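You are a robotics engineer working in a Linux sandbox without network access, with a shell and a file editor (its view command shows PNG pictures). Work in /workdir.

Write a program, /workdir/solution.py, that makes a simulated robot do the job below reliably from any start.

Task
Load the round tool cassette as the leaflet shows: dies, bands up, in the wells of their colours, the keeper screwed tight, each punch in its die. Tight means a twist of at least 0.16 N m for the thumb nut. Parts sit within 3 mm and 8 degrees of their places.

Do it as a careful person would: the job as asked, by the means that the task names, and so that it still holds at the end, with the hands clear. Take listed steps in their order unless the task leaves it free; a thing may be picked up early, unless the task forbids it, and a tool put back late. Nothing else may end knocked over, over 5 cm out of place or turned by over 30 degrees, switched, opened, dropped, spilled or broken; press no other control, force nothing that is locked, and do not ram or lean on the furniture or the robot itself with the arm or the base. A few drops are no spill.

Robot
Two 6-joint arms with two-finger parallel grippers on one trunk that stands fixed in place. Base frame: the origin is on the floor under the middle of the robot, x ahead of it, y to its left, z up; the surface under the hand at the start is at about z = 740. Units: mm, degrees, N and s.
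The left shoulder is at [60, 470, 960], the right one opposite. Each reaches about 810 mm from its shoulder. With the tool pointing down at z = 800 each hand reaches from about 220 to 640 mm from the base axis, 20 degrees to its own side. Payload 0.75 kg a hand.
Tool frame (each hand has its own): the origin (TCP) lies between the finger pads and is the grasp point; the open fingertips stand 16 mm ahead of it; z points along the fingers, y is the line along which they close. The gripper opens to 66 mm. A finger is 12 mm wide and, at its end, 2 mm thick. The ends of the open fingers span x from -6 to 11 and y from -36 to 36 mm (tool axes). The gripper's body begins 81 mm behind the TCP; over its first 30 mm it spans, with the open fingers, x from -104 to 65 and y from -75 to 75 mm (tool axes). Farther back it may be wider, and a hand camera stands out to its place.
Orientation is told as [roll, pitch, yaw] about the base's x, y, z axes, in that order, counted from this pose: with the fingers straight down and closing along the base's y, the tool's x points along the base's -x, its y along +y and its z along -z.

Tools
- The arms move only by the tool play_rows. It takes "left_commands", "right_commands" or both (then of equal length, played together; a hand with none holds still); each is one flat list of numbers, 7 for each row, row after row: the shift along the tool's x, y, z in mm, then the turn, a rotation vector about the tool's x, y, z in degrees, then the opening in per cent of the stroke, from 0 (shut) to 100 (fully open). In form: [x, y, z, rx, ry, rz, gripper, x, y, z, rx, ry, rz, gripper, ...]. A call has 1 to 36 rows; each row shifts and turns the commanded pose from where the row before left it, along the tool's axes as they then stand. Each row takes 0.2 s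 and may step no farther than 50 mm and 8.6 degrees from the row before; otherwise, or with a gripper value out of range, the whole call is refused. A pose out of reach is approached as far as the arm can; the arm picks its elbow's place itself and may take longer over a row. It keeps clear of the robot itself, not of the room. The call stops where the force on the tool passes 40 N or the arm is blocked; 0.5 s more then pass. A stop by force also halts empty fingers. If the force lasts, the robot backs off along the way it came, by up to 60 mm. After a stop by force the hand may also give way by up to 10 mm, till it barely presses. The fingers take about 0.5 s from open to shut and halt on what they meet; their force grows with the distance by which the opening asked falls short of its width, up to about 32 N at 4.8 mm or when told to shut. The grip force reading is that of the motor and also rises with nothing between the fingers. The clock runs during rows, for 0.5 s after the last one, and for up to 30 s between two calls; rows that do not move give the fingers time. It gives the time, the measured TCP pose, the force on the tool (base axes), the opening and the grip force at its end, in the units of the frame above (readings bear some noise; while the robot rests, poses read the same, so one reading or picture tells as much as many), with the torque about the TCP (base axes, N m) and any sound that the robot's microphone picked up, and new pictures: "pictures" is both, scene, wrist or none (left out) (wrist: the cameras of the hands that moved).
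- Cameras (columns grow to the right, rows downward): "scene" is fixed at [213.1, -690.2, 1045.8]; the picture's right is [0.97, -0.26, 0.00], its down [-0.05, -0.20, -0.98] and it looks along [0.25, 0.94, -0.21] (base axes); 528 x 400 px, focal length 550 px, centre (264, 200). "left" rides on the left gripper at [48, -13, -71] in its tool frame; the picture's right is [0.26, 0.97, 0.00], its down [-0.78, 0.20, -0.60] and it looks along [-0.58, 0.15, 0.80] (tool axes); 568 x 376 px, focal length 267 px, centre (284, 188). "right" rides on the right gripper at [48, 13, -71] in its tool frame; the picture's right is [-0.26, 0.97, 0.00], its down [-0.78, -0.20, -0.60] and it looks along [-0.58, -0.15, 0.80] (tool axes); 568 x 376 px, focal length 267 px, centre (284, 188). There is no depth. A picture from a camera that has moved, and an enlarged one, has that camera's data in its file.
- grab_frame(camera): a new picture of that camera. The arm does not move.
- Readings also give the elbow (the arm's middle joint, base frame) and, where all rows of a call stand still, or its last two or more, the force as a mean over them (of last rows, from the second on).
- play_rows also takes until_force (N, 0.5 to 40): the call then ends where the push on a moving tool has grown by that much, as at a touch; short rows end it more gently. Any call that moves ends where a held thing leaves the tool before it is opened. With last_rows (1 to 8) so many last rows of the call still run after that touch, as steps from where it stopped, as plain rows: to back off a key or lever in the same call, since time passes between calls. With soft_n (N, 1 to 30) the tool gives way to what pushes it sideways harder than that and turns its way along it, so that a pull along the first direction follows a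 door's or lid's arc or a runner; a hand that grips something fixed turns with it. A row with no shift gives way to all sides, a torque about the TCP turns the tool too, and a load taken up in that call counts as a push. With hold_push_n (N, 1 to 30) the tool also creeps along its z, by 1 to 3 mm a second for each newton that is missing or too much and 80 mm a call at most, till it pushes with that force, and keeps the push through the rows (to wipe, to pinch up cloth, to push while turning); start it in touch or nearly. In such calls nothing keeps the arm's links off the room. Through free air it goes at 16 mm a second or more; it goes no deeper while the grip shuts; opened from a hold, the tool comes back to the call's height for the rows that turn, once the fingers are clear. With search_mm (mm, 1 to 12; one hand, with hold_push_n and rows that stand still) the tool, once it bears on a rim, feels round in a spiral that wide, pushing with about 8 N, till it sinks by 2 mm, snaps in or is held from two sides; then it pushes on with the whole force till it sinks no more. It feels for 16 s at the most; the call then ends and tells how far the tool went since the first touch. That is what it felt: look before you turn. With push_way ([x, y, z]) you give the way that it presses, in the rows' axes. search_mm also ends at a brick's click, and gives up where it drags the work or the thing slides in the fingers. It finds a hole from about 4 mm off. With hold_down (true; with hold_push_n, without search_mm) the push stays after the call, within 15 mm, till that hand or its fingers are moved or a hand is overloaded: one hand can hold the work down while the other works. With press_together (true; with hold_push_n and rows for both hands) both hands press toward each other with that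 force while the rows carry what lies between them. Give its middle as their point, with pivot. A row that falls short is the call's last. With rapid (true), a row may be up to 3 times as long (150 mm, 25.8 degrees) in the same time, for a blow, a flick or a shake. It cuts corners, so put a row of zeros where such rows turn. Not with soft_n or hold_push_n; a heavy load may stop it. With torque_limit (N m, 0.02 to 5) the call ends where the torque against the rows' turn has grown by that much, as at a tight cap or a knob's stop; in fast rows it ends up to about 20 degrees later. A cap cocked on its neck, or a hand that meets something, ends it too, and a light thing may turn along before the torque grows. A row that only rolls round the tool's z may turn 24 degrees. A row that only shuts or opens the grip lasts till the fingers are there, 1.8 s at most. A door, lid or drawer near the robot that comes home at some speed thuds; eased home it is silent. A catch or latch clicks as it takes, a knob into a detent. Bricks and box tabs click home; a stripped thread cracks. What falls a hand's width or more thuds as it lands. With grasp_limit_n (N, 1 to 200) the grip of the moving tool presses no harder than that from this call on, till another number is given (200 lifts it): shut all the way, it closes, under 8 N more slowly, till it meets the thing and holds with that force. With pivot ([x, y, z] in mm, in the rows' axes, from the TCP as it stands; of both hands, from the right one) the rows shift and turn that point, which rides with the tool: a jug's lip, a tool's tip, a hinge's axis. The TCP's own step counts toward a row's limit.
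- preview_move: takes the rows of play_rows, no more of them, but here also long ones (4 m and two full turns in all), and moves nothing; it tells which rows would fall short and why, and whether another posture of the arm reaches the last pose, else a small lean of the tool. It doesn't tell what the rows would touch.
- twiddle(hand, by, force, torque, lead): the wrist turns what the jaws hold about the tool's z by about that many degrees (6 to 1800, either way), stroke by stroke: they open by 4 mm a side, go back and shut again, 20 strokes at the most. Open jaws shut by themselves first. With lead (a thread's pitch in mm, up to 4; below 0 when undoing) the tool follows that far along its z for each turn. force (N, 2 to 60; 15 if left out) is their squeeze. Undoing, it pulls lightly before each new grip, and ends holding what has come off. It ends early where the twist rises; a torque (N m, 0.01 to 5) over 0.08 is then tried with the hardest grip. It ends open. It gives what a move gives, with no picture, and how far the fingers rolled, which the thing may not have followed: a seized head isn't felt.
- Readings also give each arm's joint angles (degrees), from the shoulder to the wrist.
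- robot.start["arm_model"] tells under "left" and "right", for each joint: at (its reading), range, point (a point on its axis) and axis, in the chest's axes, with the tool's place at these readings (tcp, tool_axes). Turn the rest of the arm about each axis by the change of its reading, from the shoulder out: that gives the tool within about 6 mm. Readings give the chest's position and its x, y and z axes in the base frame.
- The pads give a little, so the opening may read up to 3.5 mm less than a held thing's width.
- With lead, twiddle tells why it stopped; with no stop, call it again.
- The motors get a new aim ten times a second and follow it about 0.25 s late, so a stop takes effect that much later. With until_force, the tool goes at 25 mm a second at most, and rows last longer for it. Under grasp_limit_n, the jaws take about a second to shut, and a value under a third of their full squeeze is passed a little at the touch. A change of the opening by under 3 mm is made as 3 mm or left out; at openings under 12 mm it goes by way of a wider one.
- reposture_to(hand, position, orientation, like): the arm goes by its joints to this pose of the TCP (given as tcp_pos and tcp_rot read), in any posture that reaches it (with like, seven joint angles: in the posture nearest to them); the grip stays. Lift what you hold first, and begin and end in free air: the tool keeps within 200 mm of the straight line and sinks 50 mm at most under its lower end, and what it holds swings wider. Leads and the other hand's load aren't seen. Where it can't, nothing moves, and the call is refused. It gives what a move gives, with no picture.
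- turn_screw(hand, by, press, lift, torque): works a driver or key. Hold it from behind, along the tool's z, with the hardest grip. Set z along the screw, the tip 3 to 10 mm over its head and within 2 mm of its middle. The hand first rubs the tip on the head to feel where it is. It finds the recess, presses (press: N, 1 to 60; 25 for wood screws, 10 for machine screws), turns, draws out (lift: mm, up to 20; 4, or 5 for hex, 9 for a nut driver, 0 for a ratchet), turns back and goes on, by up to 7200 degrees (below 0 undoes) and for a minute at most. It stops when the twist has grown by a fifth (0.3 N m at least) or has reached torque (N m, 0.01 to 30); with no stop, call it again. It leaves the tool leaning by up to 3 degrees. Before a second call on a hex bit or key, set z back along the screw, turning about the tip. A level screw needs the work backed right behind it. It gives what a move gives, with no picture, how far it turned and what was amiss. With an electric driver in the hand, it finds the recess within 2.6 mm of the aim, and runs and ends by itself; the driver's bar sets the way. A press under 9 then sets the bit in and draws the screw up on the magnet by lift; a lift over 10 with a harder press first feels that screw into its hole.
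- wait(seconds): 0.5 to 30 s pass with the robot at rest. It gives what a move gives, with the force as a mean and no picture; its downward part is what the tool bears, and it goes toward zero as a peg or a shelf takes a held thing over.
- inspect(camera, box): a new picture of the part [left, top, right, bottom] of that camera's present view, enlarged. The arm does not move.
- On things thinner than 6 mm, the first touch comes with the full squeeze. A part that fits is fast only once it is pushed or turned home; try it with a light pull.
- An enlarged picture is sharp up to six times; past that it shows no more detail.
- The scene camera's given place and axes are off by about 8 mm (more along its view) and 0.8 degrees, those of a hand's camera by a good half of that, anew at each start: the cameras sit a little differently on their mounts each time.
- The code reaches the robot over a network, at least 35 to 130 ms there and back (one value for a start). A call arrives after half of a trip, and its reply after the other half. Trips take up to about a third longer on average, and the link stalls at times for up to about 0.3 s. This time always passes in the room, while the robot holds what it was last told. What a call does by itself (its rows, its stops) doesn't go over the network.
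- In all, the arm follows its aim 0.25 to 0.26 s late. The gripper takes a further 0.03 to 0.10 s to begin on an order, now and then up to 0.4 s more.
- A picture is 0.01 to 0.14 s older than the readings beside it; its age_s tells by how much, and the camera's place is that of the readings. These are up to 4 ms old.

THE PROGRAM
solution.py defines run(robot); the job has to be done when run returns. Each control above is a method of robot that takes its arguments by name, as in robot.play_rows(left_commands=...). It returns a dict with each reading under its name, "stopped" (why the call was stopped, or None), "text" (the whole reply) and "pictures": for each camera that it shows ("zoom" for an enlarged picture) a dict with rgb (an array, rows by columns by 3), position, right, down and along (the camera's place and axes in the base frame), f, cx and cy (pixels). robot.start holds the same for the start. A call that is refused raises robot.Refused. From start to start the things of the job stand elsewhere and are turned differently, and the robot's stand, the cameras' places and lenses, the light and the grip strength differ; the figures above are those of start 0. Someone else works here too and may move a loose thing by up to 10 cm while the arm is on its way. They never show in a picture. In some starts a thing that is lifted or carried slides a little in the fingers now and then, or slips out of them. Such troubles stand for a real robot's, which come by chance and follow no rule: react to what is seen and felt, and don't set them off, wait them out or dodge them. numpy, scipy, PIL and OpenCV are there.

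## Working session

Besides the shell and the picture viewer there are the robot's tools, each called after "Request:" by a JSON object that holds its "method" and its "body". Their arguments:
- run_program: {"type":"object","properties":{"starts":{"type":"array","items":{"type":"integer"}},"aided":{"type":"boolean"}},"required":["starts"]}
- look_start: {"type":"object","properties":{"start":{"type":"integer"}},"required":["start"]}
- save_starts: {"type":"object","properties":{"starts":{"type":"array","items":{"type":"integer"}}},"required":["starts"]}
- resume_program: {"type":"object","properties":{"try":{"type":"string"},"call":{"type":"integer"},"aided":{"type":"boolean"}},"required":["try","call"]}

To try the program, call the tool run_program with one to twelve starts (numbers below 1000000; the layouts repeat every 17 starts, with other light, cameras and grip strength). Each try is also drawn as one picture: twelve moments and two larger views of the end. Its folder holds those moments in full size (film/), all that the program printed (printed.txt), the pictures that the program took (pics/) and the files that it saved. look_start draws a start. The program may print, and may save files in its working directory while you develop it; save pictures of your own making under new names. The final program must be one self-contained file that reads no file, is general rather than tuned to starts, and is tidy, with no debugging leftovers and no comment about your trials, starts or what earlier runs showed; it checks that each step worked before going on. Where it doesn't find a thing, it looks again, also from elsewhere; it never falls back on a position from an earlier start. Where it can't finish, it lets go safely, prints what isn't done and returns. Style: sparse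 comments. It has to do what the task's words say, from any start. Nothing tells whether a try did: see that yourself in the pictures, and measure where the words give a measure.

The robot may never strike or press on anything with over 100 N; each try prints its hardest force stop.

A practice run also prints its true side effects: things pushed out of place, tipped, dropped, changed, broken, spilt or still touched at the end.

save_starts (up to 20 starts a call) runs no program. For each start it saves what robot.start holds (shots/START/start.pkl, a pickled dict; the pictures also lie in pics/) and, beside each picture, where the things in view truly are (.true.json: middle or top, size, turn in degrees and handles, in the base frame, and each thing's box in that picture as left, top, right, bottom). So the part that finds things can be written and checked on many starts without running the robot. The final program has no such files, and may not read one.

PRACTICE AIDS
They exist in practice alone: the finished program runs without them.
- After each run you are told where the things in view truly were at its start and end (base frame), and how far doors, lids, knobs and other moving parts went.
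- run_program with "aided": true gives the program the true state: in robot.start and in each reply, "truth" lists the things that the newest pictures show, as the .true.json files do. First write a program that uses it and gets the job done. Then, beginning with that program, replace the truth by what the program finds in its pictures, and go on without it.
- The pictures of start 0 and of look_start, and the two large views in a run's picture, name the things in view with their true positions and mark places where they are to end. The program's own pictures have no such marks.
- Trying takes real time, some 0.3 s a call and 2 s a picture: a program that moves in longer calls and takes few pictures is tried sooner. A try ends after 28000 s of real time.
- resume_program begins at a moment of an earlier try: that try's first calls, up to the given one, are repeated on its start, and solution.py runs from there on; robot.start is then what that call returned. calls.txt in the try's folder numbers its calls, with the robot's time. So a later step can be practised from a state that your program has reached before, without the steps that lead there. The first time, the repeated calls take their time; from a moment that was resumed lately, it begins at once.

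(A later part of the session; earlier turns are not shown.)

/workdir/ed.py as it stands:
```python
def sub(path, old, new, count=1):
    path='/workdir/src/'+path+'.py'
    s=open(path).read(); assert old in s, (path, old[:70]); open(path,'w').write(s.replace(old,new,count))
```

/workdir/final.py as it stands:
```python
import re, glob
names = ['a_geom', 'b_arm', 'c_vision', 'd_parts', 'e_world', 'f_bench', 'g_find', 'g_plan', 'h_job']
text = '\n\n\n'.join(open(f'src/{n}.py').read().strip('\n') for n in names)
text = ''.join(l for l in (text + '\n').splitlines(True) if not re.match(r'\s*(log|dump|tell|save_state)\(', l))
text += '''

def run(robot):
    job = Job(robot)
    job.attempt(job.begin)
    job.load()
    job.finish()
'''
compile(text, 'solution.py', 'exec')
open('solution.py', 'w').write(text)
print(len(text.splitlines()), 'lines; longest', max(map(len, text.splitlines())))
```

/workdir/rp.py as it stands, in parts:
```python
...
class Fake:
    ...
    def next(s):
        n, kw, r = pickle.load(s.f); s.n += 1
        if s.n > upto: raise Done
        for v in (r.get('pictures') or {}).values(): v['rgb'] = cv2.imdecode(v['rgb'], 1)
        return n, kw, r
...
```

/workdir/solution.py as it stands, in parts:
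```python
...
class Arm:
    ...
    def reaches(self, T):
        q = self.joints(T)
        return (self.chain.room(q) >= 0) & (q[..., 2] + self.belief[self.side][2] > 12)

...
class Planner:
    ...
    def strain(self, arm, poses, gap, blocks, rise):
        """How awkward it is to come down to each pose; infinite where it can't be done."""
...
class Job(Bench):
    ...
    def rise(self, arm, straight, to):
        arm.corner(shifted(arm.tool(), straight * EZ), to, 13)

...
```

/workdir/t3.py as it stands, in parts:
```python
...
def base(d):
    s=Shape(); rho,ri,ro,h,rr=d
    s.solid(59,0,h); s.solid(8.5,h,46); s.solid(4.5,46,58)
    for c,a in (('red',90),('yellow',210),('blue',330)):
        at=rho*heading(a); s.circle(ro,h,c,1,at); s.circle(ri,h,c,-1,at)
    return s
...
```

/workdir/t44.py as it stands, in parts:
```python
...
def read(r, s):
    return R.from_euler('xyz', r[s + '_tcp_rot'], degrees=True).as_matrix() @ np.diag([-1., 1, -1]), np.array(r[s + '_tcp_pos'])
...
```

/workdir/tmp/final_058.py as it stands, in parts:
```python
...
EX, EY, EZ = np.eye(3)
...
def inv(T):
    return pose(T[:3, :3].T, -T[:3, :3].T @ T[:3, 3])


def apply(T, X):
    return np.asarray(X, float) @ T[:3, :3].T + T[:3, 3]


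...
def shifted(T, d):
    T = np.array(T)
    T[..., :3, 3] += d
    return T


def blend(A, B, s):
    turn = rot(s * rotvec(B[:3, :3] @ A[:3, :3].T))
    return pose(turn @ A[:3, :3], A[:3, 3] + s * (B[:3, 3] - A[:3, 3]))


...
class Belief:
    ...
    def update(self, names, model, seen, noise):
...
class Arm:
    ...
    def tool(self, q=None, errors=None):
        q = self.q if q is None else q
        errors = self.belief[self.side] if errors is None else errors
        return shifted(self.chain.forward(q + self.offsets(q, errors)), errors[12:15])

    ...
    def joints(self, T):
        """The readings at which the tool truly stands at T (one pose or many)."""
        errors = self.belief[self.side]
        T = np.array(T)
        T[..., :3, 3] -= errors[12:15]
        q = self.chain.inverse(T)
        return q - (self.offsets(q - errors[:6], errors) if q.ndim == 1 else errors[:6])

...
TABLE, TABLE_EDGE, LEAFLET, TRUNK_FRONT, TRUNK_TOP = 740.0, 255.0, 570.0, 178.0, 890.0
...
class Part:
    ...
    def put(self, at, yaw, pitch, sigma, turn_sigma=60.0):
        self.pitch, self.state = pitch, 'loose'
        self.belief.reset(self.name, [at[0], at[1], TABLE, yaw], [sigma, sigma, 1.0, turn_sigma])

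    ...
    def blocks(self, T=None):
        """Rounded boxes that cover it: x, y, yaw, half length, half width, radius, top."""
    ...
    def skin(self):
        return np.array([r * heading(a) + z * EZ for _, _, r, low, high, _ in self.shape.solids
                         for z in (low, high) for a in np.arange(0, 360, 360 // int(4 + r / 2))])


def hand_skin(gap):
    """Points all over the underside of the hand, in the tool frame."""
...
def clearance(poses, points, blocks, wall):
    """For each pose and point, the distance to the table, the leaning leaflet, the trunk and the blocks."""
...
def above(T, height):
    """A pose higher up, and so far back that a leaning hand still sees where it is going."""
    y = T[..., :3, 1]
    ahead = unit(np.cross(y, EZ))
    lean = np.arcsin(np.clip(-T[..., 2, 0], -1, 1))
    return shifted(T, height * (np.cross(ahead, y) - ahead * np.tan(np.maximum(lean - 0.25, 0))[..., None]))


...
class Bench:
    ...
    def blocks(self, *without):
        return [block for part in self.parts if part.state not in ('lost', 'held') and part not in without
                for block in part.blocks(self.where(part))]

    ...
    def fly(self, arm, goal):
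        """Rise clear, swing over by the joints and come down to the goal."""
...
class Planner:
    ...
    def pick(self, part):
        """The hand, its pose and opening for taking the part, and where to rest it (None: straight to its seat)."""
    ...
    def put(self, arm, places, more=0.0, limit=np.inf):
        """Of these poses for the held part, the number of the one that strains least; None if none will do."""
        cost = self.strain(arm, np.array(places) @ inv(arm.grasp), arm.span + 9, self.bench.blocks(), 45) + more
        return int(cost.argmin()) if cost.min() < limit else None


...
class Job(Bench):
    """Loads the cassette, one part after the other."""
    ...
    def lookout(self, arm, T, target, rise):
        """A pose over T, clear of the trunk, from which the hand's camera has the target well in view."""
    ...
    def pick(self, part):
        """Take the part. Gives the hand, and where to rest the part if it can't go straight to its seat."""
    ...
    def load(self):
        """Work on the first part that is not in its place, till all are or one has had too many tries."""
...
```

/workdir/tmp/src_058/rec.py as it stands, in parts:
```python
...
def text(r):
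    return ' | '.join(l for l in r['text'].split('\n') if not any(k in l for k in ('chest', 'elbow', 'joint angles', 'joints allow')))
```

```bash
cd /workdir && cat > t70.py <<'E'
import pickle, sys, glob, json, numpy as np
g={}; exec(open(sys.argv[1] if len(sys.argv)>1 else 'tmp/final_058.py').read(), g); globals().update(g)
np.set_printoptions(precision=1,suppress=True,linewidth=170)
class R:
    class Refused(Exception): pass
R.start=pickle.load(open('shots/14/start.pkl','rb'))
job=Job(R())
P={'base':(430,64,97),'red die':(303,124,0),'red punch':(552,54,0),'yellow die':(549,212,0),'yellow punch':(583,-121,0),'blue die':(606,46,0),'keeper':(344,-105,0),'nut':(454,-249,0),'stand':(515,-129,-96),'blue punch':(457,-105,0)}
for p in job.parts:
    x,y,a=P[p.name]; p.put((x,y),a+90*(p.kind=='base'),0,1,1)
for c in('red','yellow'): job.dies[c].state='seated'
part=job.dies['blue']; punch=job.punches['red']
job.wall=max([LEAFLET]+[apply(p.T,p.skin())[:,0].max()+5 for p in(job.base,part)])
arm,T,opening,rest=job.planner.pick(part)
print(arm.side,'T',T[:3,3],'z',T[:3,2].round(2),'cam',apply(T,arm.mount[:3,3]),opening,rest is not None, arm.joints(T))
def gap(U,pts): 
    c=clearance(U,pts,punch.blocks(),1e4); X=apply(U,pts)
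    d=np.maximum(np.hypot(X[:,0]-552,X[:,1]-54)-9,X[:,2]-802); return round(d.min(),1), pts[d.argmin()].round()
sk=hand_skin(opening); grasp=inv(T)@part.T; load=apply(grasp,part.skin())
A=above(T,26.5)
for s in np.linspace(0,1,5): print('down',s,gap(blend(A,T,s),sk))
B=shifted(T,15*EZ); C=above(T,45)
for s in np.linspace(0,1,5): print('up',s,gap(blend(B,C,s),hand_skin(34)),gap(blend(B,C,s),load))
arm.q=arm.joints(C); arm.gap=34; arm.load=part; arm.grasp=grasp; part.state='held'
def follow(path,**k):
    for q in path: U=arm.tool(q); print('fly',U[:3,3],gap(U,hand_skin(34)),gap(U,load))
arm.follow=follow
turns=job.turns(part); n=job.planner.put(arm,[shifted(job.base.T@job.seat(part,t),6*EZ) for t in turns]); part.turn=turns[n]
seat=job.base.T@job.seat(part)
job.fly(arm,job.lookout(arm,seat@inv(grasp),apply(seat,12*EZ),52+22))
E
python3 t70.py
```

```text
left T [602.1  47.4 767.1] z [ 0.6 -0.2 -0.8] cam [520.3  63.8 790.7] 56.0 False [-41.9  73.9  40.7  28.2  30.6 -41.9]
down 0.0 (np.float64(12.6), array([ 19., -32., -24.]))
down 0.25 (np.float64(12.6), array([ 24., -32., -36.]))
down 0.5 (np.float64(12.7), array([ 24., -32., -36.]))
down 0.75 (np.float64(13.2), array([ 24., -32., -36.]))
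down 1.0 (np.float64(10.7), array([ 22.,  -7., -78.]))
up 0.0 (np.float64(2.8), array([ 28., -22., -47.])) (np.float64(28.9), array([26., -6., 12.]))
up 0.25 (np.float64(2.0), array([ 24., -22., -36.])) (np.float64(23.5), array([26., -6., 12.]))
up 0.5 (np.float64(3.8), array([ 19., -20., -24.])) (np.float64(18.2), array([26., -6., 12.]))
up 0.75 (np.float64(4.9), array([ 16., -20., -16.])) (np.float64(12.9), array([26., -6., 12.]))
up 1.0 (np.float64(7.1), array([ 13., -19.,  -7.])) (np.float64(7.7), array([26., -6., 12.]))
fly [582.9  54.5 827.2] (np.float64(15.3), array([ 11., -18.,   4.])) (np.float64(8.9), array([26., -6., 12.]))
fly [583.6  54.4 865.2] (np.float64(46.1), array([  8., -19.,  15.])) (np.float64(37.1), array([ 22., -13.,  16.]))
fly [578.6  53.4 896.9] (np.float64(77.7), array([ 8., 19., 15.])) (np.float64(68.6), array([ 1.,  6., 33.]))
fly [554.9  44.2 889. ] (np.float64(69.3), array([ 8., 19., 15.])) (np.float64(59.4), array([ 1.,  6., 33.]))
fly [530.7  37.1 883.2] (np.float64(63.4), array([ 8., 19., 15.])) (np.float64(52.6), array([ 1.,  6., 33.]))
fly [506.3  31.8 879.5] (np.float64(59.9), array([ 8., 19., 15.])) (np.float64(48.4), array([ 1., -3., 33.]))
fly [482.   28.2 877.8] (np.float64(61.0), array([ 4., 17., 15.])) (np.float64(49.7), array([ 1.,  6., 33.]))
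fly [457.8  26.  878.1] (np.float64(82.0), array([-1., 17., 15.])) (np.float64(70.3), array([-15.,  -3.,  15.]))
fly [433.9  24.9 880.2] (np.float64(102.1), array([ -1., -19.,  15.])) (np.float64(92.1), array([-15.,  -3.,  15.]))
fly [410.3  24.7 883.8] (np.float64(121.8), array([ -1., -19.,  15.])) (np.float64(115.5), array([-15.,  -3.,  15.]))
fly [386.9  25.3 888.8] (np.float64(141.8), array([ -1., -19.,  15.])) (np.float64(138.6), array([-12., -11.,  13.]))
fly [363.7  26.3 894.9] (np.float64(162.2), array([ -1., -19.,  15.])) (np.float64(161.1), array([-12., -11.,  13.]))
fly [353.5  26.4 877.5] (np.float64(171.4), array([ -1., -19.,  15.])) (np.float64(171.2), array([  4., -11.,  31.]))
fly [353.3  26.7 854.7] (np.float64(171.5), array([ -1., -19.,  15.])) (np.float64(171.4), array([  4., -11.,  31.]))
fly [353.1  27.  847.1] (np.float64(171.7), array([ -1., -19.,  15.])) (np.float64(171.6), array([  4., -11.,  31.]))
```

```bash
cd /workdir && grep -n "shifted(grips, leeway / 2" -B9 -A3 src/*.py | cut -c1-190; grep -n "sunk + 45" -B3 -A3 src/*.py | cut -c1-170; cat ed.py; python3 - <<'E'
import json,glob
t=json.load(open(glob.glob('/workdir/shots/14/**/*scene*.true.json',recursive=True)[0]))
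t=t if isinstance(t,list) else t.get('things',t)
print(t[0])
E
```

```text
src/g_plan.py-122-        blocks = self.bench.blocks(part) if part.state == 'askew' else self.bench.blocks()
src/g_plan.py-123-        for spare, higher, leeway, penalty in TAKES:
src/g_plan.py-124-            if any(option[0] < penalty for option in options):
src/g_plan.py-125-                break
src/g_plan.py-126-            height = part.grip_height(place) + higher * round(place[2, 2])
src/g_plan.py-127-            grips = self.grips(part, place, height)
src/g_plan.py-128-            lower = [block[:5] + (block[5] - leeway, block[6] - leeway) for block in blocks]
src/g_plan.py-129-            for arm in self.bench.arms:
src/g_plan.py-130-                rest, choice = self.onward(arm, part, height, 2)
src/g_plan.py:131:                total = self.strain(arm, shifted(grips, leeway / 2 * EZ), part.width + spare, lower, 60) + rest + penalty
src/g_plan.py-132-                for T in (T for other, T in self.missed if other is arm):
src/g_plan.py-133-                    total += 15 * np.exp(-np.square((grips - T) / (0.6, 0.6, 0.6, 30)).sum((-2, -1)))
src/g_plan.py-134-                best = np.unravel_index(total.argmin(), total.shape)
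src/h_job.py-98-        self.planner.missed.clear()
src/h_job.py-99-        sunk = 0 if part.state == 'loose' else part.mouth_z - part.seat_z + 5
src/h_job.py-100-        part.state = 'held'
src/h_job.py:101:        self.rise(arm, sunk + 15, above(arm.tool(), sunk + 45))
src/h_job.py-102-        self.weigh_up(arm)
src/h_job.py-103-        return arm, rest
src/h_job.py-104-
def sub(path, old, new, count=1):
    path='/workdir/src/'+path+'.py'
    s=open(path).read(); assert old in s, (path, old[:70]); open(path,'w').write(s.replace(old,new,count))
{'name': 'cassette base', 'centre': [430.0, 64.0, 769.0], 'size': [120.0, 120.0, 58.0], 'yaw': 97.0, 'tilt': 0, 'foot_top_z': [740.0, 798.0], 'box': [218, 222, 292, 272]}
```

```bash
cd /workdir && python3 - <<'E'
from ed import sub
sub('g_plan', """                total = self.strain(arm, shifted(grips, leeway / 2 * EZ), part.width + spare, lower, 60) + rest + penalty
""", """                opened = self.strain(arm, shifted(grips, leeway / 2 * EZ), part.width + spare, lower, 60)
                # a neighbour that passes between the open fingers may be in the way of the shut ones
                shut = self.strain(arm, grips, part.width, self.bench.blocks(part), 60)
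                total = np.clip(shut, opened, opened + 20) + rest + penalty
""")
sub('h_job', """        self.rise(arm, sunk + 15, above(arm.tool(), sunk + 45))
""", """        upright = shifted(arm.tool(), (sunk + 45) * EZ)
        self.rise(arm, sunk + 15, upright if arm.reaches(upright) else above(arm.tool(), sunk + 45))
""")
E
python3 final.py && cp solution.py tmp/final_059.py && cat > t71.py <<'E'
import pickle, sys, glob, json, numpy as np
from multiprocessing import Pool
np.set_printoptions(precision=1,suppress=True,linewidth=170)
def plans(args):
    path,n=args
    g={}; exec(open(path).read(), g)
    class R:
        class Refused(Exception): pass
    R.start=pickle.load(open(f'shots/{n}/start.pkl','rb'))
    job=g['Job'](R()); things={}
    for f in glob.glob(f'shots/{n}/**/*.true.json',recursive=True):
        t=json.load(open(f)); t=t if isinstance(t,list) else t.get('things',t)
        things.update({x['name']:x for x in t})
    for p in job.parts:
        x=next((v for k,v in things.items() if p.kind in k.split() and (not p.colour or p.colour in k) and (p.kind!='punch' or 'stand' not in k)),None)
        if x is None or (p.kind=='punch' and x['centre'][2]<765): continue
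        p.put(x['centre'][:2],x['yaw']+90*(p.kind in('base','stand')),0,1,1)
    out=[]; EZ=g['EZ']
    for part in job.loading:
        if part.state=='lost': continue
        job.wall=max([g['LEAFLET']]+[g['apply'](p.T,p.skin())[:,0].max()+5 for p in(job.base,part)])
        try:
            arm,T,opening,rest=job.planner.pick(part)
            up=g['shifted'](T,45*EZ); ok=bool(arm.reaches(up))
            end=up if ok and '059' in path else g['above'](T,45)
            way=np.array([T]+[g['blend'](g['shifted'](T,15*EZ),end,s) for s in np.linspace(0,1,5)])
            pts=np.vstack([g['hand_skin'](part.width),g['apply'](g['inv'](T)@part.T,part.skin())])
            c=g['clearance'](np.array([g['shifted'](U,1000*EZ) for U in way]),pts,[b[:6]+(b[6]+1000,) for b in job.blocks(part)],1e4).min()+2.5
            out.append((part.name,arm.side,T[:3,2].round(2).tolist(),round(g['bearing'](T[:3,1])),opening,rest is not None,ok,round(float(min(c,99)))))
        except g['Blocked'] as e: out.append((part.name,str(e),99))
        part.state='seated'
    return out
with Pool(6) as pool:
    old=pool.map(plans,[('tmp/final_058.py',n) for n in range(17)]); new=pool.map(plans,[('tmp/final_059.py',n) for n in range(17)])
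tot=0
for n,(a,b) in enumerate(zip(old,new)):
    for x,y in zip(a,b):
        tot+=1
        if x[:-1]!=y[:-1] or min(x[-1],y[-1])<9 or (len(y)>3 and not y[-2]): print(n,x,'->',y[1:])
print(tot)
E
time python3 t71.py 2>&1 | tail -40
```

```text
1988 lines; longest 132
2 ('keeper', 'left', [0.14, -0.1, -0.98], 54, 48.0, False, True, 7) -> ('left', [0.14, -0.1, -0.98], 54, 48.0, False, True, 7)
3 ('keeper', 'left', [0.1, -0.14, -0.98], 35, 48.0, False, True, -2) -> ('left', [0.1, -0.14, -0.98], 35, 48.0, False, True, -2)
4 ('red punch', 'left', [0.17, -0.2, -0.97], 41, 40.0, False, True, -2) -> ('left', [0.17, -0.2, -0.97], 41, 40.0, False, True, -2)
7 ('keeper', 'left', [0.11, -0.13, -0.98], 39, 48.0, False, True, -2) -> ('left', [0.11, -0.13, -0.98], 39, 48.0, False, True, -2)
9 ('red die', 'left', [0.24, -0.11, -0.97], 66, 56.0, False, True, 12) -> ('left', [0.25, -0.06, -0.97], 76, 56.0, False, True, 18)
11 ('yellow punch', 'right', [0.51, 0.39, -0.77], 127, 40.0, True, True, -2) -> ('right', [0.51, 0.39, -0.77], 127, 40.0, True, True, -2)
11 ('red punch', 'left', [0.33, -0.38, -0.87], 41, 40.0, False, True, -2) -> ('left', [0.33, -0.38, -0.87], 41, 40.0, False, True, -2)
12 ('yellow punch', 'left', [0.11, -0.13, -0.98], 41, 40.0, False, True, -2) -> ('left', [0.11, -0.13, -0.98], 41, 40.0, False, True, -2)
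13 ('blue punch', 'right', [0.0, 0.0, -1.0], 129, 40.0, True, True, 0) -> ('right', [0.0, 0.0, -1.0], 129, 40.0, True, True, 0)
14 ('blue die', 'left', [0.53, -0.21, -0.82], 68, 56.0, False, True, 1) -> ('left', [0.63, -0.13, -0.77], 78, 56.0, False, True, 10)
14 ('yellow punch', 'right', [0.22, 0.26, -0.94], 139, 40.0, True, True, -2) -> ('right', [0.22, 0.26, -0.94], 139, 40.0, True, True, -2)
15 ('nut', 'right', [0.28, 0.58, -0.77], 154, 38.0, True, True, -2) -> ('right', [0.28, 0.58, -0.77], 154, 38.0, True, True, -2)
15 ('red punch', 'right', [0.25, 0.23, -0.94], 132, 40.0, False, True, -2) -> ('right', [0.25, 0.23, -0.94], 132, 40.0, False, True, -2)
16 ('blue punch', 'right', [0.41, 0.28, -0.87], 124, 40.0, False, True, -2) -> ('right', [0.41, 0.28, -0.87], 124, 40.0, False, True, -2)
134
real	4m14.985s
user	8m12.112s
sys	0m6.485s
```

```bash
cd /workdir && cmp solution.py tmp/final_059.py && python3 -m py_compile solution.py && rm -rf __pycache__ && diff tmp/final_058.py solution.py
```

```text
1484c1484,1487
<                 total = self.strain(arm, shifted(grips, leeway / 2 * EZ), part.width + spare, lower, 60) + rest + penalty
---
>                 opened = self.strain(arm, shifted(grips, leeway / 2 * EZ), part.width + spare, lower, 60)
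>                 # a neighbour that passes between the open fingers may be in the way of the shut ones
>                 shut = self.strain(arm, grips, part.width, self.bench.blocks(part), 60)
>                 total = np.clip(shut, opened, opened + 20) + rest + penalty
1643c1646,1647
<         self.rise(arm, sunk + 15, above(arm.tool(), sunk + 45))
---
>         upright = shifted(arm.tool(), (sunk + 45) * EZ)
>         self.rise(arm, sunk + 15, upright if arm.reaches(upright) else above(arm.tool(), sunk + 45))
```

Request:
{"method": "run_program", "body": {"starts": [2024,2025,2026,2027,2028,2032,2034,2036,2037,2038,2039,2054]}}

```text
start 2024: the program ran to its end; ended at 533 s after 340 calls; force stops 0; side effects: none; picture: runs/059_start2024/film.png
truly, at the start (base frame, mm): cassette base middle [362.0, 151.0, 769.0], turned -62.0 degrees; red upsetting die middle [466.0, 304.0, 753.0], turned -140.0 degrees; red upsetting punch middle [452.0, -100.0, 771.0], turned 144.0 degrees; yellow hexagon die middle [441.0, -35.0, 753.0], turned 95.0 degrees; yellow hexagon punch middle [535.0, 178.0, 771.0], turned -87.0 degrees; blue piercing die middle [370.0, 398.0, 753.0], turned 166.0 degrees; blue piercing punch middle [529.0, 111.0, 771.0], turned 139.0 degrees; keeper disc middle [318.0, -23.0, 748.0], turned -80.0 degrees; thumb nut middle [302.0, -129.0, 748.0], turned -54.0 degrees; punch stand middle [510.0, -35.0, 752.0], turned -90.0 degrees; carbide segment middle [345.0, -287.0, 754.0], turned 110.0 degrees; carbide segment middle [410.0, -287.0, 754.0], turned -110.0 degrees; carbide segment middle [345.0, -345.0, 754.0], turned -10.0 degrees; carbide segment middle [410.0, -345.0, 754.0], turned 10.0 degrees; leaflet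 middle [695.0, 188.0, 873.0], turned -92.0 degrees
truly, at the end (base frame, mm): cassette base middle [362.0, 152.0, 769.0], turned -63.0 degrees; red upsetting die middle [391.0, 167.0, 759.0], turned -119.0 degrees; red upsetting punch middle [391.0, 167.0, 787.0], turned -140.0 degrees; yellow hexagon die middle [334.0, 169.0, 759.0], turned 147.0 degrees; yellow hexagon punch middle [334.0, 169.0, 787.0], turned -93.0 degrees; blue piercing die middle [360.0, 119.0, 759.0], turned 120.0 degrees; blue piercing punch middle [360.0, 119.0, 787.0], turned 124.0 degrees; keeper disc middle [362.0, 152.0, 780.0], turned -63.0 degrees; thumb nut middle [362.0, 152.0, 797.0], turned -21.0 degrees; carbide segment middle [345.0, -345.0, 754.0], turned -10.0 degrees; flanged casing middle [415.0, -470.0, 757.0], turned -90.0 degrees; carbide segment middle [345.0, -287.0, 754.0], turned 110.0 degrees; carbide segment middle [410.0, -345.0, 754.0], turned 10.0 degrees; carbide segment middle [410.0, -287.0, 754.0], turned -110.0 degrees; clamp ring middle [415.0, -595.0, 748.0], turned -70.0 degrees; carbide segment middle [475.0, -345.0, 754.0], turned 175.0 degrees
The wrist reads a twist of 0.32 N m at the nut.
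The cassette is loaded.

start 2025: the program ran to its end; ended at 517 s after 344 calls; force stops 0; side effects: none; picture: runs/059_start2025/film.png
truly, at the start (base frame, mm): cassette base middle [433.0, 126.0, 769.0], turned -88.0 degrees; red upsetting die middle [314.0, 355.0, 753.0], turned -156.0 degrees; red upsetting punch middle [528.0, 73.0, 771.0], turned 80.0 degrees; yellow hexagon die middle [341.0, 248.0, 753.0], turned -161.0 degrees; yellow hexagon punch middle [280.0, -133.0, 771.0], turned -111.0 degrees; blue piercing die middle [402.0, 300.0, 753.0], turned 161.0 degrees; blue piercing punch middle [380.0, -129.0, 771.0], turned -80.0 degrees; keeper disc middle [379.0, -26.0, 748.0], turned -86.0 degrees; thumb nut middle [482.0, 248.0, 748.0], turned 150.0 degrees; punch stand middle [510.0, -35.0, 752.0], turned -90.0 degrees; carbide segment middle [345.0, -287.0, 754.0], turned 110.0 degrees; carbide segment middle [410.0, -287.0, 754.0], turned -110.0 degrees; carbide segment middle [475.0, -287.0, 754.0], turned 40.0 degrees; carbide segment middle [345.0, -345.0, 754.0], turned -10.0 degrees; carbide segment middle [410.0, -345.0, 754.0], turned 10.0 degrees; carbide segment middle [475.0, -345.0, 754.0], turned 175.0 degrees
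truly, at the end (base frame, mm): cassette base middle [431.0, 128.0, 769.0], turned -90.0 degrees; red upsetting die middle [464.0, 127.0, 759.0], turned -164.0 degrees; red upsetting punch middle [464.0, 127.0, 787.0], turned 87.0 degrees; yellow hexagon die middle [415.0, 156.0, 759.0], turned 180.0 degrees; yellow hexagon punch middle [415.0, 157.0, 787.0], turned -60.0 degrees; blue piercing die middle [415.0, 99.0, 759.0], turned 94.0 degrees; blue piercing punch middle [415.0, 100.0, 787.0], turned 16.0 degrees; keeper disc middle [431.0, 128.0, 780.0], turned -90.0 degrees; thumb nut middle [431.0, 128.0, 797.0], turned 157.0 degrees; carbide segment middle [345.0, -345.0, 754.0], turned -10.0 degrees; flanged casing middle [415.0, -470.0, 757.0], turned -90.0 degrees; carbide segment middle [345.0, -287.0, 754.0], turned 110.0 degrees; carbide segment middle [410.0, -345.0, 754.0], turned 10.0 degrees; carbide segment middle [410.0, -287.0, 754.0], turned -110.0 degrees; clamp ring middle [415.0, -595.0, 748.0], turned -70.0 degrees; carbide segment middle [475.0, -345.0, 754.0], turned 175.0 degrees
The wrist reads a twist of 0.32 N m at the nut.
The cassette is loaded.

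start 2026: the program ran to its end; ended at 585 s after 379 calls; force stops 0; side effects: none; picture: runs/059_start2026/film.png
truly, at the start (base frame, mm): cassette base middle [484.0, 333.0, 769.0], turned 0.0 degrees; red upsetting die middle [301.0, 233.0, 753.0], turned -171.0 degrees; red upsetting punch middle [505.0, -184.0, 771.0], turned 100.0 degrees; yellow hexagon die middle [336.0, 141.0, 753.0], turned 47.0 degrees; yellow hexagon punch middle [426.0, 191.0, 771.0], turned -128.0 degrees; blue piercing die middle [485.0, 127.0, 753.0], turned -72.0 degrees; blue piercing punch middle [422.0, -117.0, 771.0], turned -150.0 degrees; keeper disc middle [452.0, 6.0, 748.0], turned -75.0 degrees; thumb nut middle [559.0, 148.0, 748.0], turned 147.0 degrees; punch stand middle [560.0, -35.0, 752.0], turned -90.0 degrees; carbide segment middle [395.0, -287.0, 754.0], turned 110.0 degrees; carbide segment middle [460.0, -287.0, 754.0], turned -110.0 degrees; carbide segment middle [525.0, -287.0, 754.0], turned 40.0 degrees; carbide segment middle [395.0, -345.0, 754.0], turned -10.0 degrees; carbide segment middle [460.0, -345.0, 754.0], turned 10.0 degrees; carbide segment middle [525.0, -345.0, 754.0], turned 175.0 degrees
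truly, at the end (base frame, mm): cassette base middle [480.0, 333.0, 769.0], turned -3.0 degrees; red upsetting die middle [481.0, 366.0, 759.0], turned 166.0 degrees; red upsetting punch middle [481.0, 366.0, 787.0], turned 114.0 degrees; yellow hexagon die middle [451.0, 318.0, 759.0], turned 87.0 degrees; yellow hexagon punch middle [451.0, 318.0, 787.0], turned -93.0 degrees; blue piercing die middle [508.0, 315.0, 759.0], turned -91.0 degrees; blue piercing punch middle [508.0, 315.0, 787.0], turned -108.0 degrees; keeper disc middle [480.0, 333.0, 780.0], turned -2.0 degrees; thumb nut middle [480.0, 333.0, 797.0], turned -43.0 degrees; carbide segment middle [395.0, -345.0, 754.0], turned -10.0 degrees; carbide segment middle [395.0, -287.0, 754.0], turned 110.0 degrees; flanged casing middle [465.0, -470.0, 757.0], turned -90.0 degrees; carbide segment middle [460.0, -345.0, 754.0], turned 10.0 degrees; carbide segment middle [460.0, -287.0, 754.0], turned -110.0 degrees; clamp ring middle [465.0, -595.0, 748.0], turned -70.0 degrees; carbide segment middle [525.0, -345.0, 754.0], turned 175.0 degrees
The wrist reads a twist of 0.31 N m at the nut.
The cassette is loaded.

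start 2027: the program ran to its end; ended at 493 s after 329 calls; force stops 0; side effects: none; picture: runs/059_start2027/film.png
truly, at the start (base frame, mm): cassette base middle [401.0, 104.0, 769.0], turned -89.0 degrees; red upsetting die middle [529.0, 75.0, 753.0], turned -174.0 degrees; red upsetting punch middle [448.0, -17.0, 771.0], turned 141.0 degrees; yellow hexagon die middle [283.0, 75.0, 753.0], turned 157.0 degrees; yellow hexagon punch middle [518.0, -137.0, 771.0], turned 41.0 degrees; blue piercing die middle [479.0, 358.0, 753.0], turned 135.0 degrees; blue piercing punch middle [548.0, 246.0, 771.0], turned 57.0 degrees; keeper disc middle [356.0, -49.0, 748.0], turned 87.0 degrees; thumb nut middle [334.0, 247.0, 748.0], turned 169.0 degrees; carbide segment middle [345.0, -287.0, 754.0], turned 110.0 degrees; punch stand middle [510.0, -35.0, 752.0], turned -90.0 degrees; leaflet middle [729.0, 129.0, 873.0], turned -87.0 degrees; carbide segment middle [410.0, -287.0, 754.0], turned -110.0 degrees; carbide segment middle [345.0, -345.0, 754.0], turned -10.0 degrees; carbide segment middle [475.0, -287.0, 754.0], turned 40.0 degrees; carbide segment middle [410.0, -345.0, 754.0], turned 10.0 degrees
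truly, at the end (base frame, mm): cassette base middle [398.0, 105.0, 769.0], turned -92.0 degrees; red upsetting die middle [431.0, 104.0, 759.0], turned -138.0 degrees; red upsetting punch middle [431.0, 104.0, 787.0], turned 158.0 degrees; yellow hexagon die middle [382.0, 134.0, 759.0], turned 178.0 degrees; yellow hexagon punch middle [382.0, 134.0, 787.0], turned 58.0 degrees; blue piercing die middle [381.0, 77.0, 759.0], turned 65.0 degrees; blue piercing punch middle [381.0, 77.0, 787.0], turned 105.0 degrees; keeper disc middle [398.0, 105.0, 780.0], turned 148.0 degrees; thumb nut middle [398.0, 105.0, 797.0], turned 158.0 degrees; carbide segment middle [345.0, -345.0, 754.0], turned -10.0 degrees; flanged casing middle [415.0, -470.0, 757.0], turned -90.0 degrees; carbide segment middle [410.0, -345.0, 754.0], turned 10.0 degrees; carbide segment middle [345.0, -287.0, 754.0], turned 110.0 degrees; carbide segment middle [410.0, -287.0, 754.0], turned -110.0 degrees; clamp ring middle [415.0, -595.0, 748.0], turned -70.0 degrees; carbide segment middle [475.0, -345.0, 754.0], turned 175.0 degrees
The wrist reads a twist of 0.32 N m at the nut.
The cassette is loaded.

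start 2028: the program ran to its end; ended at 594 s after 383 calls; force stops 0; side effects: none; picture: runs/059_start2028/film.png
truly, at the start (base frame, mm): cassette base middle [490.0, 58.0, 769.0], turned -91.0 degrees; red upsetting die middle [403.0, 274.0, 753.0], turned -59.0 degrees; red upsetting punch middle [535.0, -35.0, 771.0], turned 68.0 degrees; yellow hexagon die middle [547.0, 220.0, 753.0], turned 98.0 degrees; yellow hexagon punch middle [635.0, -66.0, 749.0], turned 135.0 degrees; blue piercing die middle [321.0, 139.0, 753.0], turned -144.0 degrees; blue piercing punch middle [527.0, 151.0, 771.0], turned -65.0 degrees; keeper disc middle [366.0, -212.0, 748.0], turned 141.0 degrees; thumb nut middle [333.0, 24.0, 748.0], turned 5.0 degrees; leaflet middle [767.0, -12.0, 873.0], turned -92.0 degrees; carbide segment middle [395.0, -387.0, 754.0], turned 110.0 degrees
truly, at the end (base frame, mm): cassette base middle [469.0, 79.0, 769.0], turned -89.0 degrees; red upsetting die middle [502.0, 79.0, 759.0], turned 4.0 degrees; red upsetting punch middle [502.0, 79.0, 787.0], turned 117.0 degrees; yellow hexagon die middle [452.0, 107.0, 759.0], turned 121.0 degrees; yellow hexagon punch middle [452.0, 107.0, 787.0], turned -179.0 degrees; blue piercing die middle [454.0, 50.0, 759.0], turned -148.0 degrees; blue piercing punch middle [454.0, 50.0, 787.0], turned -106.0 degrees; keeper disc middle [469.0, 79.0, 780.0], turned 152.0 degrees; thumb nut middle [469.0, 79.0, 797.0], turned 26.0 degrees; carbide segment middle [395.0, -445.0, 754.0], turned -10.0 degrees; carbide segment middle [395.0, -387.0, 754.0], turned 110.0 degrees; carbide segment middle [460.0, -445.0, 754.0], turned 10.0 degrees; carbide segment middle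 [460.0, -387.0, 754.0], turned -110.0 degrees; flanged casing middle [465.0, -570.0, 757.0], turned -90.0 degrees; carbide segment middle [525.0, -445.0, 754.0], turned 175.0 degrees; carbide segment middle [525.0, -387.0, 754.0], turned 40.0 degrees
the blue die is not where it was
The wrist reads a twist of 0.31 N m at the nut.
The cassette is loaded.

start 2032: the program ran to its end; ended at 588 s after 395 calls; force stops 0; side effects: none; picture: runs/059_start2032/film.png
truly, at the start (base frame, mm): cassette base middle [350.0, -37.0, 769.0], turned 36.0 degrees; red upsetting die middle [511.0, 141.0, 753.0], turned 86.0 degrees; red upsetting punch middle [572.0, -12.0, 771.0], turned -165.0 degrees; yellow hexagon die middle [576.0, 137.0, 753.0], turned 60.0 degrees; yellow hexagon punch middle [450.0, 149.0, 771.0], turned 113.0 degrees; blue piercing die middle [516.0, 10.0, 753.0], turned 107.0 degrees; blue piercing punch middle [459.0, 47.0, 771.0], turned 166.0 degrees; keeper disc middle [311.0, -214.0, 748.0], turned -103.0 degrees; thumb nut middle [511.0, -345.0, 748.0], turned 149.0 degrees; punch stand middle [510.0, -185.0, 752.0], turned -90.0 degrees; carbide segment middle [345.0, -437.0, 754.0], turned 110.0 degrees; carbide segment middle [410.0, -437.0, 754.0], turned -110.0 degrees; carbide segment middle [475.0, -437.0, 754.0], turned 40.0 degrees; leaflet middle [731.0, -74.0, 873.0], turned -93.0 degrees; carbide segment middle [410.0, -495.0, 754.0], turned 10.0 degrees; carbide segment middle [345.0, -495.0, 754.0], turned -10.0 degrees
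truly, at the end (base frame, mm): cassette base middle [347.0, -44.0, 769.0], turned 33.0 degrees; red upsetting die middle [329.0, -17.0, 759.0], turned 68.0 degrees; red upsetting punch middle [329.0, -17.0, 787.0], turned -87.0 degrees; yellow hexagon die middle [332.0, -73.0, 759.0], turned 3.0 degrees; yellow hexagon punch middle [332.0, -73.0, 787.0], turned 63.0 degrees; blue piercing die middle [380.0, -43.0, 759.0], turned 135.0 degrees; blue piercing punch middle [379.0, -42.0, 787.0], turned -180.0 degrees; keeper disc middle [347.0, -44.0, 780.0], turned -87.0 degrees; thumb nut middle [347.0, -44.0, 797.0], turned 146.0 degrees; carbide segment middle [345.0, -437.0, 754.0], turned 110.0 degrees; carbide segment middle [345.0, -495.0, 754.0], turned -10.0 degrees; carbide segment middle [410.0, -437.0, 754.0], turned -110.0 degrees; carbide segment middle [410.0, -495.0, 754.0], turned 10.0 degrees; carbide segment middle [475.0, -437.0, 754.0], turned 40.0 degrees; carbide segment middle [475.0, -495.0, 754.0], turned 175.0 degrees; flanged casing middle [415.0, -620.0, 757.0], turned -90.0 degrees
right hand: stopped in row 7 (right hand): the held thing left the tool; the commanded pose is now the measured one
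The wrist reads a twist of 0.32 N m at the nut.
The cassette is loaded.

start 2034: the program ran to its end; ended at 627 s after 388 calls; force stops 0; side effects: none; picture: runs/059_start2034/film.png
truly, at the start (base frame, mm): cassette base middle [443.0, 100.0, 769.0], turned -175.0 degrees; red upsetting die middle [436.0, 248.0, 753.0], turned -88.0 degrees; red upsetting punch middle [495.0, -57.0, 771.0], turned -49.0 degrees; yellow hexagon die middle [329.0, 236.0, 753.0], turned -61.0 degrees; yellow hexagon punch middle [627.0, -57.0, 771.0], turned -33.0 degrees; blue piercing die middle [509.0, 260.0, 753.0], turned 14.0 degrees; blue piercing punch middle [290.0, 40.0, 771.0], turned -135.0 degrees; keeper disc middle [590.0, 94.0, 748.0], turned -97.0 degrees; thumb nut middle [420.0, -26.0, 748.0], turned -10.0 degrees; punch stand middle [560.0, -85.0, 752.0], turned -90.0 degrees; carbide segment middle [395.0, -337.0, 754.0], turned 110.0 degrees; carbide segment middle [460.0, -337.0, 754.0], turned -110.0 degrees; carbide segment middle [395.0, -395.0, 754.0], turned -10.0 degrees
truly, at the end (base frame, mm): cassette base middle [439.0, 102.0, 769.0], turned -178.0 degrees; red upsetting die middle [441.0, 69.0, 759.0], turned -114.0 degrees; red upsetting punch middle [441.0, 69.0, 787.0], turned -38.0 degrees; yellow hexagon die middle [467.0, 119.0, 759.0], turned -28.0 degrees; yellow hexagon punch middle [467.0, 119.0, 787.0], turned 152.0 degrees; blue piercing die middle [410.0, 117.0, 759.0], turned 16.0 degrees; blue piercing punch middle [410.0, 117.0, 787.0], turned -123.0 degrees; keeper disc middle [439.0, 102.0, 780.0], turned -58.0 degrees; thumb nut middle [439.0, 102.0, 797.0], turned -55.0 degrees;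 carbide segment middle [395.0, -395.0, 754.0], turned -10.0 degrees; carbide segment middle [395.0, -337.0, 754.0], turned 110.0 degrees; carbide segment middle [460.0, -395.0, 754.0], turned 10.0 degrees; flanged casing middle [465.0, -520.0, 757.0], turned -90.0 degrees; carbide segment middle [460.0, -337.0, 754.0], turned -110.0 degrees; carbide segment middle [525.0, -395.0, 754.0], turned 175.0 degrees; carbide segment middle [525.0, -337.0, 754.0], turned 40.0 degrees
left hand: stopped in row 5 (left hand): the held thing left the tool; the commanded pose is now the measured one
The wrist reads a twist of 0.31 N m at the nut.
left hand: stopped in row 5 (left hand): the held thing left the tool; the commanded pose is now the measured one
The cassette is loaded.

start 2036: the program ran to its end; ended at 657 s after 441 calls; force stops 0; side effects: none; picture: runs/059_start2036/film.png
truly, at the start (base frame, mm): cassette base middle [555.0, 68.0, 769.0], turned 110.0 degrees; red upsetting die middle [406.0, 63.0, 753.0], turned -155.0 degrees; red upsetting punch middle [565.0, -253.0, 771.0], turned -66.0 degrees; yellow hexagon die middle [290.0, 74.0, 753.0], turned 132.0 degrees; yellow hexagon punch middle [367.0, -102.0, 771.0], turned -19.0 degrees; blue piercing die middle [350.0, 300.0, 753.0], turned -161.0 degrees; blue piercing punch middle [498.0, -173.0, 771.0], turned -111.0 degrees; keeper disc middle [366.0, -192.0, 748.0], turned -173.0 degrees; thumb nut middle [372.0, 202.0, 748.0], turned 122.0 degrees; punch stand middle [560.0, -135.0, 752.0], turned -90.0 degrees; carbide segment middle [395.0, -387.0, 754.0], turned 110.0 degrees; carbide segment middle [460.0, -387.0, 754.0], turned -110.0 degrees; carbide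 segment middle [395.0, -445.0, 754.0], turned -10.0 degrees; carbide segment middle [525.0, -387.0, 754.0], turned 40.0 degrees; carbide segment middle [460.0, -445.0, 754.0], turned 10.0 degrees; carbide segment middle [525.0, -445.0, 754.0], turned 175.0 degrees
truly, at the end (base frame, mm): cassette base middle [538.0, 81.0, 769.0], turned 105.0 degrees; red upsetting die middle [506.0, 72.0, 759.0], turned -135.0 degrees; red upsetting punch middle [506.0, 72.0, 787.0], turned 3.0 degrees; yellow hexagon die middle [561.0, 58.0, 759.0], turned -105.0 degrees; yellow hexagon punch middle [561.0, 58.0, 787.0], turned 16.0 degrees; blue piercing die middle [546.0, 113.0, 759.0], turned 100.0 degrees; blue piercing punch middle [546.0, 113.0, 787.0], turned -100.0 degrees; keeper disc middle [538.0, 81.0, 780.0], turned -135.0 degrees; thumb nut middle [538.0, 81.0, 797.0], turned 144.0 degrees; carbide segment middle [395.0, -445.0, 754.0], turned -10.0 degrees; carbide segment middle [395.0, -387.0, 754.0], turned 110.0 degrees; carbide segment middle [460.0, -445.0, 754.0], turned 10.0 degrees; carbide segment middle [460.0, -387.0, 754.0], turned -110.0 degrees; flanged casing middle [465.0, -570.0, 757.0], turned -90.0 degrees; carbide segment middle [525.0, -445.0, 754.0], turned 175.0 degrees; carbide segment middle [525.0, -387.0, 754.0], turned 40.0 degrees
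The wrist reads a twist of 0.27 N m at the nut.
The cassette is loaded.

start 2037: the program ran to its end; ended at 665 s after 429 calls; force stops 0; side effects: none; picture: runs/059_start2037/film.png
truly, at the start (base frame, mm): cassette base middle [430.0, 64.0, 769.0], turned 97.0 degrees; red upsetting die middle [303.0, 124.0, 753.0], turned 157.0 degrees; red upsetting punch middle [552.0, 54.0, 771.0], turned 16.0 degrees; yellow hexagon die middle [549.0, 212.0, 753.0], turned 72.0 degrees; yellow hexagon punch middle [583.0, -121.0, 771.0], turned -61.0 degrees; blue piercing die middle [606.0, 46.0, 753.0], turned -172.0 degrees; blue piercing punch middle [457.0, -135.0, 749.0], turned -117.0 degrees; keeper disc middle [344.0, -105.0, 748.0], turned -121.0 degrees; thumb nut middle [454.0, -249.0, 748.0], turned 77.0 degrees; punch stand middle [515.0, -129.0, 752.0], turned -96.0 degrees; carbide segment middle [345.0, -387.0, 754.0], turned 110.0 degrees; carbide segment middle [410.0, -387.0, 754.0], turned -110.0 degrees; carbide segment middle [475.0, -387.0, 754.0], turned 40.0 degrees; carbide segment middle [345.0, -445.0, 754.0], turned -10.0 degrees; carbide segment middle [410.0, -445.0, 754.0], turned 10.0 degrees; carbide segment middle [475.0, -445.0, 754.0], turned 175.0 degrees
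truly, at the end (base frame, mm): cassette base middle [426.0, 68.0, 769.0], turned 93.0 degrees; red upsetting die middle [393.0, 66.0, 759.0], turned -178.0 degrees; red upsetting punch middle [393.0, 66.0, 787.0], turned 27.0 degrees; yellow hexagon die middle [444.0, 40.0, 759.0], turned 63.0 degrees; yellow hexagon punch middle [444.0, 40.0, 787.0], turned -57.0 degrees; blue piercing die middle [441.0, 97.0, 759.0], turned 60.0 degrees; blue piercing punch middle [441.0, 97.0, 787.0], turned 143.0 degrees; keeper disc middle [426.0, 68.0, 780.0], turned -147.0 degrees; thumb nut middle [426.0, 68.0, 797.0], turned 130.0 degrees; carbide segment middle [345.0, -445.0, 754.0], turned -10.0 degrees; carbide segment middle [345.0, -387.0, 754.0], turned 110.0 degrees; carbide segment middle [410.0, -445.0, 754.0], turned 10.0 degrees; carbide segment middle [410.0, -387.0, 754.0], turned -110.0 degrees; flanged casing middle [415.0, -570.0, 757.0], turned -90.0 degrees; carbide segment middle [475.0, -445.0, 754.0], turned 175.0 degrees; carbide segment middle [475.0, -387.0, 754.0], turned 40.0 degrees
the blue die is not where it was
The wrist reads a twist of 0.34 N m at the nut.
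The cassette is loaded.

start 2038: the program ran to its end; ended at 713 s after 547 calls; force stops 0; side effects: none; picture: runs/059_start2038/film.png
truly, at the start (base frame, mm): cassette base middle [370.0, 24.0, 769.0], turned 180.0 degrees; red upsetting die middle [290.0, 220.0, 753.0], turned -17.0 degrees; red upsetting punch middle [580.0, -121.0, 771.0], turned 52.0 degrees; yellow hexagon die middle [516.0, 46.0, 753.0], turned -30.0 degrees; yellow hexagon punch middle [525.0, -16.0, 771.0], turned 1.0 degrees; blue piercing die middle [516.0, 284.0, 753.0], turned -103.0 degrees; blue piercing punch middle [344.0, -99.0, 771.0], turned 70.0 degrees; keeper disc middle [383.0, -251.0, 748.0], turned 128.0 degrees; thumb nut middle [577.0, -178.0, 748.0], turned -46.0 degrees; carbide segment middle [475.0, -387.0, 754.0], turned 40.0 degrees; carbide segment middle [410.0, -387.0, 754.0], turned -110.0 degrees; carbide segment middle [345.0, -387.0, 754.0], turned 110.0 degrees; carbide segment middle [475.0, -445.0, 754.0], turned 175.0 degrees; carbide segment middle [410.0, -445.0, 754.0], turned 10.0 degrees; carbide segment middle [345.0, -445.0, 754.0], turned -10.0 degrees; punch stand middle [510.0, -135.0, 752.0], turned -90.0 degrees
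truly, at the end (base frame, mm): cassette base middle [370.0, 24.0, 769.0], turned 180.0 degrees; red upsetting punch middle [580.0, -121.0, 771.0], turned 52.0 degrees; yellow hexagon die middle [399.0, 41.0, 759.0], turned -90.0 degrees; yellow hexagon punch middle [525.0, -16.0, 771.0], turned 1.0 degrees; blue piercing die middle [342.0, 41.0, 759.0], turned -97.0 degrees; blue piercing punch middle [344.0, -99.0, 771.0], turned 70.0 degrees; keeper disc middle [371.0, 25.0, 780.0], turned -180.0 degrees; thumb nut middle [577.0, -178.0, 748.0], turned -46.0 degrees; carbide segment middle [345.0, -445.0, 754.0], turned -10.0 degrees; carbide segment middle [345.0, -387.0, 754.0], turned 110.0 degrees; carbide segment middle [410.0, -445.0, 754.0], turned 10.0 degrees; carbide segment middle [410.0, -387.0, 754.0], turned -110.0 degrees; flanged casing middle [415.0, -570.0, 757.0], turned -90.0 degrees; carbide segment middle [475.0, -445.0, 754.0], turned 175.0 degrees; carbide segment middle [475.0, -387.0, 754.0], turned 40.0 degrees
Not done: nut (not found), yellow punch, red punch, blue punch (not found)

start 2039: the program ran to its end; ended at 670 s after 463 calls; force stops 0; side effects: none; picture: runs/059_start2039/film.png
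truly, at the start (base frame, mm): cassette base middle [361.0, 120.0, 769.0], turned 127.0 degrees; red upsetting die middle [512.0, 88.0, 753.0], turned -78.0 degrees; red upsetting punch middle [378.0, -91.0, 771.0], turned -14.0 degrees; yellow hexagon die middle [301.0, 263.0, 753.0], turned -73.0 degrees; yellow hexagon punch middle [527.0, -226.0, 771.0], turned -14.0 degrees; blue piercing die middle [486.0, 280.0, 753.0], turned 0.0 degrees; blue piercing punch middle [618.0, -88.0, 771.0], turned 4.0 degrees; keeper disc middle [615.0, 64.0, 748.0], turned 80.0 degrees; thumb nut middle [408.0, -1.0, 748.0], turned 136.0 degrees; carbide segment middle [395.0, -337.0, 754.0], turned 110.0 degrees; punch stand middle [560.0, -85.0, 752.0], turned -90.0 degrees; carbide segment middle [460.0, -337.0, 754.0], turned -110.0 degrees; carbide segment middle [525.0, -337.0, 754.0], turned 40.0 degrees; carbide segment middle [395.0, -395.0, 754.0], turned -10.0 degrees; carbide segment middle [460.0, -395.0, 754.0], turned 10.0 degrees; flanged casing middle [465.0, -520.0, 757.0], turned -90.0 degrees
truly, at the end (base frame, mm): cassette base middle [360.0, 123.0, 769.0], turned 123.0 degrees; red upsetting die middle [332.0, 105.0, 759.0], turned -35.0 degrees; red upsetting punch middle [332.0, 105.0, 787.0], turned -22.0 degrees; yellow hexagon die middle [389.0, 108.0, 759.0], turned -88.0 degrees; yellow hexagon punch middle [389.0, 107.0, 787.0], turned 28.0 degrees; blue piercing die middle [358.0, 156.0, 759.0], turned -15.0 degrees; blue piercing punch middle [358.0, 156.0, 787.0], turned 38.0 degrees; keeper disc middle [360.0, 123.0, 780.0], turned 123.0 degrees; thumb nut middle [360.0, 123.0, 797.0], turned 153.0 degrees; carbide segment middle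 [395.0, -395.0, 754.0], turned -10.0 degrees; carbide segment middle [395.0, -337.0, 754.0], turned 110.0 degrees; carbide segment middle [460.0, -395.0, 754.0], turned 10.0 degrees; carbide segment middle [460.0, -337.0, 754.0], turned -110.0 degrees; flanged casing middle [465.0, -520.0, 757.0], turned -90.0 degrees; carbide segment middle [525.0, -395.0, 754.0], turned 175.0 degrees; carbide segment middle [525.0, -337.0, 754.0], turned 40.0 degrees
The wrist reads a twist of 0.26 N m at the nut.
right hand: stopped in row 5 (right hand): the held thing left the tool; the commanded pose is now the measured one
The cassette is loaded.

start 2054: the program ran to its end; ended at 723 s after 469 calls; force stops 0; side effects: none; picture: runs/059_start2054/film.png
truly, at the start (base frame, mm): cassette base middle [430.0, 64.0, 769.0], turned 97.0 degrees; red upsetting die middle [303.0, 124.0, 753.0], turned 157.0 degrees; red upsetting punch middle [552.0, 54.0, 771.0], turned 16.0 degrees; yellow hexagon die middle [549.0, 213.0, 753.0], turned 72.0 degrees; yellow hexagon punch middle [583.0, -120.0, 771.0], turned -61.0 degrees; blue piercing die middle [606.0, 46.0, 753.0], turned -172.0 degrees; blue piercing punch middle [457.0, -135.0, 749.0], turned -117.0 degrees; keeper disc middle [344.0, -105.0, 748.0], turned -121.0 degrees; thumb nut middle [454.0, -249.0, 748.0], turned 77.0 degrees; carbide segment middle [345.0, -387.0, 754.0], turned 110.0 degrees; carbide segment middle [410.0, -387.0, 754.0], turned -110.0 degrees; punch stand middle [516.0, -128.0, 752.0], turned -96.0 degrees; carbide segment middle [475.0, -387.0, 754.0], turned 40.0 degrees; carbide segment middle [345.0, -445.0, 754.0], turned -10.0 degrees; carbide segment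 middle [410.0, -445.0, 754.0], turned 10.0 degrees; carbide segment middle [475.0, -445.0, 754.0], turned 175.0 degrees
truly, at the end (base frame, mm): cassette base middle [423.0, 71.0, 769.0], turned 92.0 degrees; red upsetting die middle [391.0, 70.0, 759.0], turned -169.0 degrees; red upsetting punch middle [391.0, 70.0, 787.0], turned 35.0 degrees; yellow hexagon die middle [441.0, 43.0, 759.0], turned 60.0 degrees; yellow hexagon punch middle [441.0, 43.0, 787.0], turned -62.0 degrees; blue piercing die middle [439.0, 100.0, 759.0], turned -56.0 degrees; blue piercing punch middle [438.0, 100.0, 787.0], turned 136.0 degrees; keeper disc middle [423.0, 71.0, 780.0], turned -148.0 degrees; thumb nut middle [423.0, 71.0, 797.0], turned 104.0 degrees; carbide segment middle [345.0, -445.0, 754.0], turned -10.0 degrees; carbide segment middle [345.0, -387.0, 754.0], turned 110.0 degrees; carbide segment middle [410.0, -445.0, 754.0], turned 10.0 degrees; carbide segment middle [410.0, -387.0, 754.0], turned -110.0 degrees; flanged casing middle [415.0, -570.0, 757.0], turned -90.0 degrees; carbide segment middle [475.0, -445.0, 754.0], turned 175.0 degrees; carbide segment middle [475.0, -387.0, 754.0], turned 40.0 degrees
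the blue die is not where it was
left hand: stopped in row 5 (left hand): the held thing left the tool; the commanded pose is now the measured one
the nut is not where it was
The wrist reads a twist of 0.31 N m at the nut.
The cassette is loaded.
```

```bash
cd /workdir; python3 - <<'E'
from PIL import Image, ImageDraw
import json,glob,os
fs=sorted(glob.glob('runs/059_start2038/pics/*_right.png'))
print(len(fs), len(glob.glob('runs/059_start2038/pics/*_left.png')), len(glob.glob('runs/059_start2038/pics/*_zoom.png')))
fs=fs[:6]
out=Image.new('RGB',(3*568,2*376))
for k,f in enumerate(fs):
    im=Image.open(f).convert('RGB'); j=json.load(open(f[:-4]+'.json'))
    ImageDraw.Draw(im).text((4,4),os.path.basename(f)+str(j['position']),fill=(255,255,0))
    out.paste(im,((k%3)*568,(k//3)*376))
out.save('tmp/n2038.png')
E
grep -n "PATCHES = " -A8 solution.py | cut -c1-150
```

```text
64 64 182
1172:    PATCHES = {'die': (19, 22, 8, 900), 'punch': (52, 14, 8, 600), 'nut': (13, 12, 60, 1400), 'stand': (18, 45, 1500, 2e4)}
1173-
1174-    def __init__(self, bench):
1175-        self.bench = bench
1176-
1177-    def lost(self):
1178-        return [part for part in self.bench.parts if part.state == 'lost']
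1179-
1180-    def ways(self, part):
```

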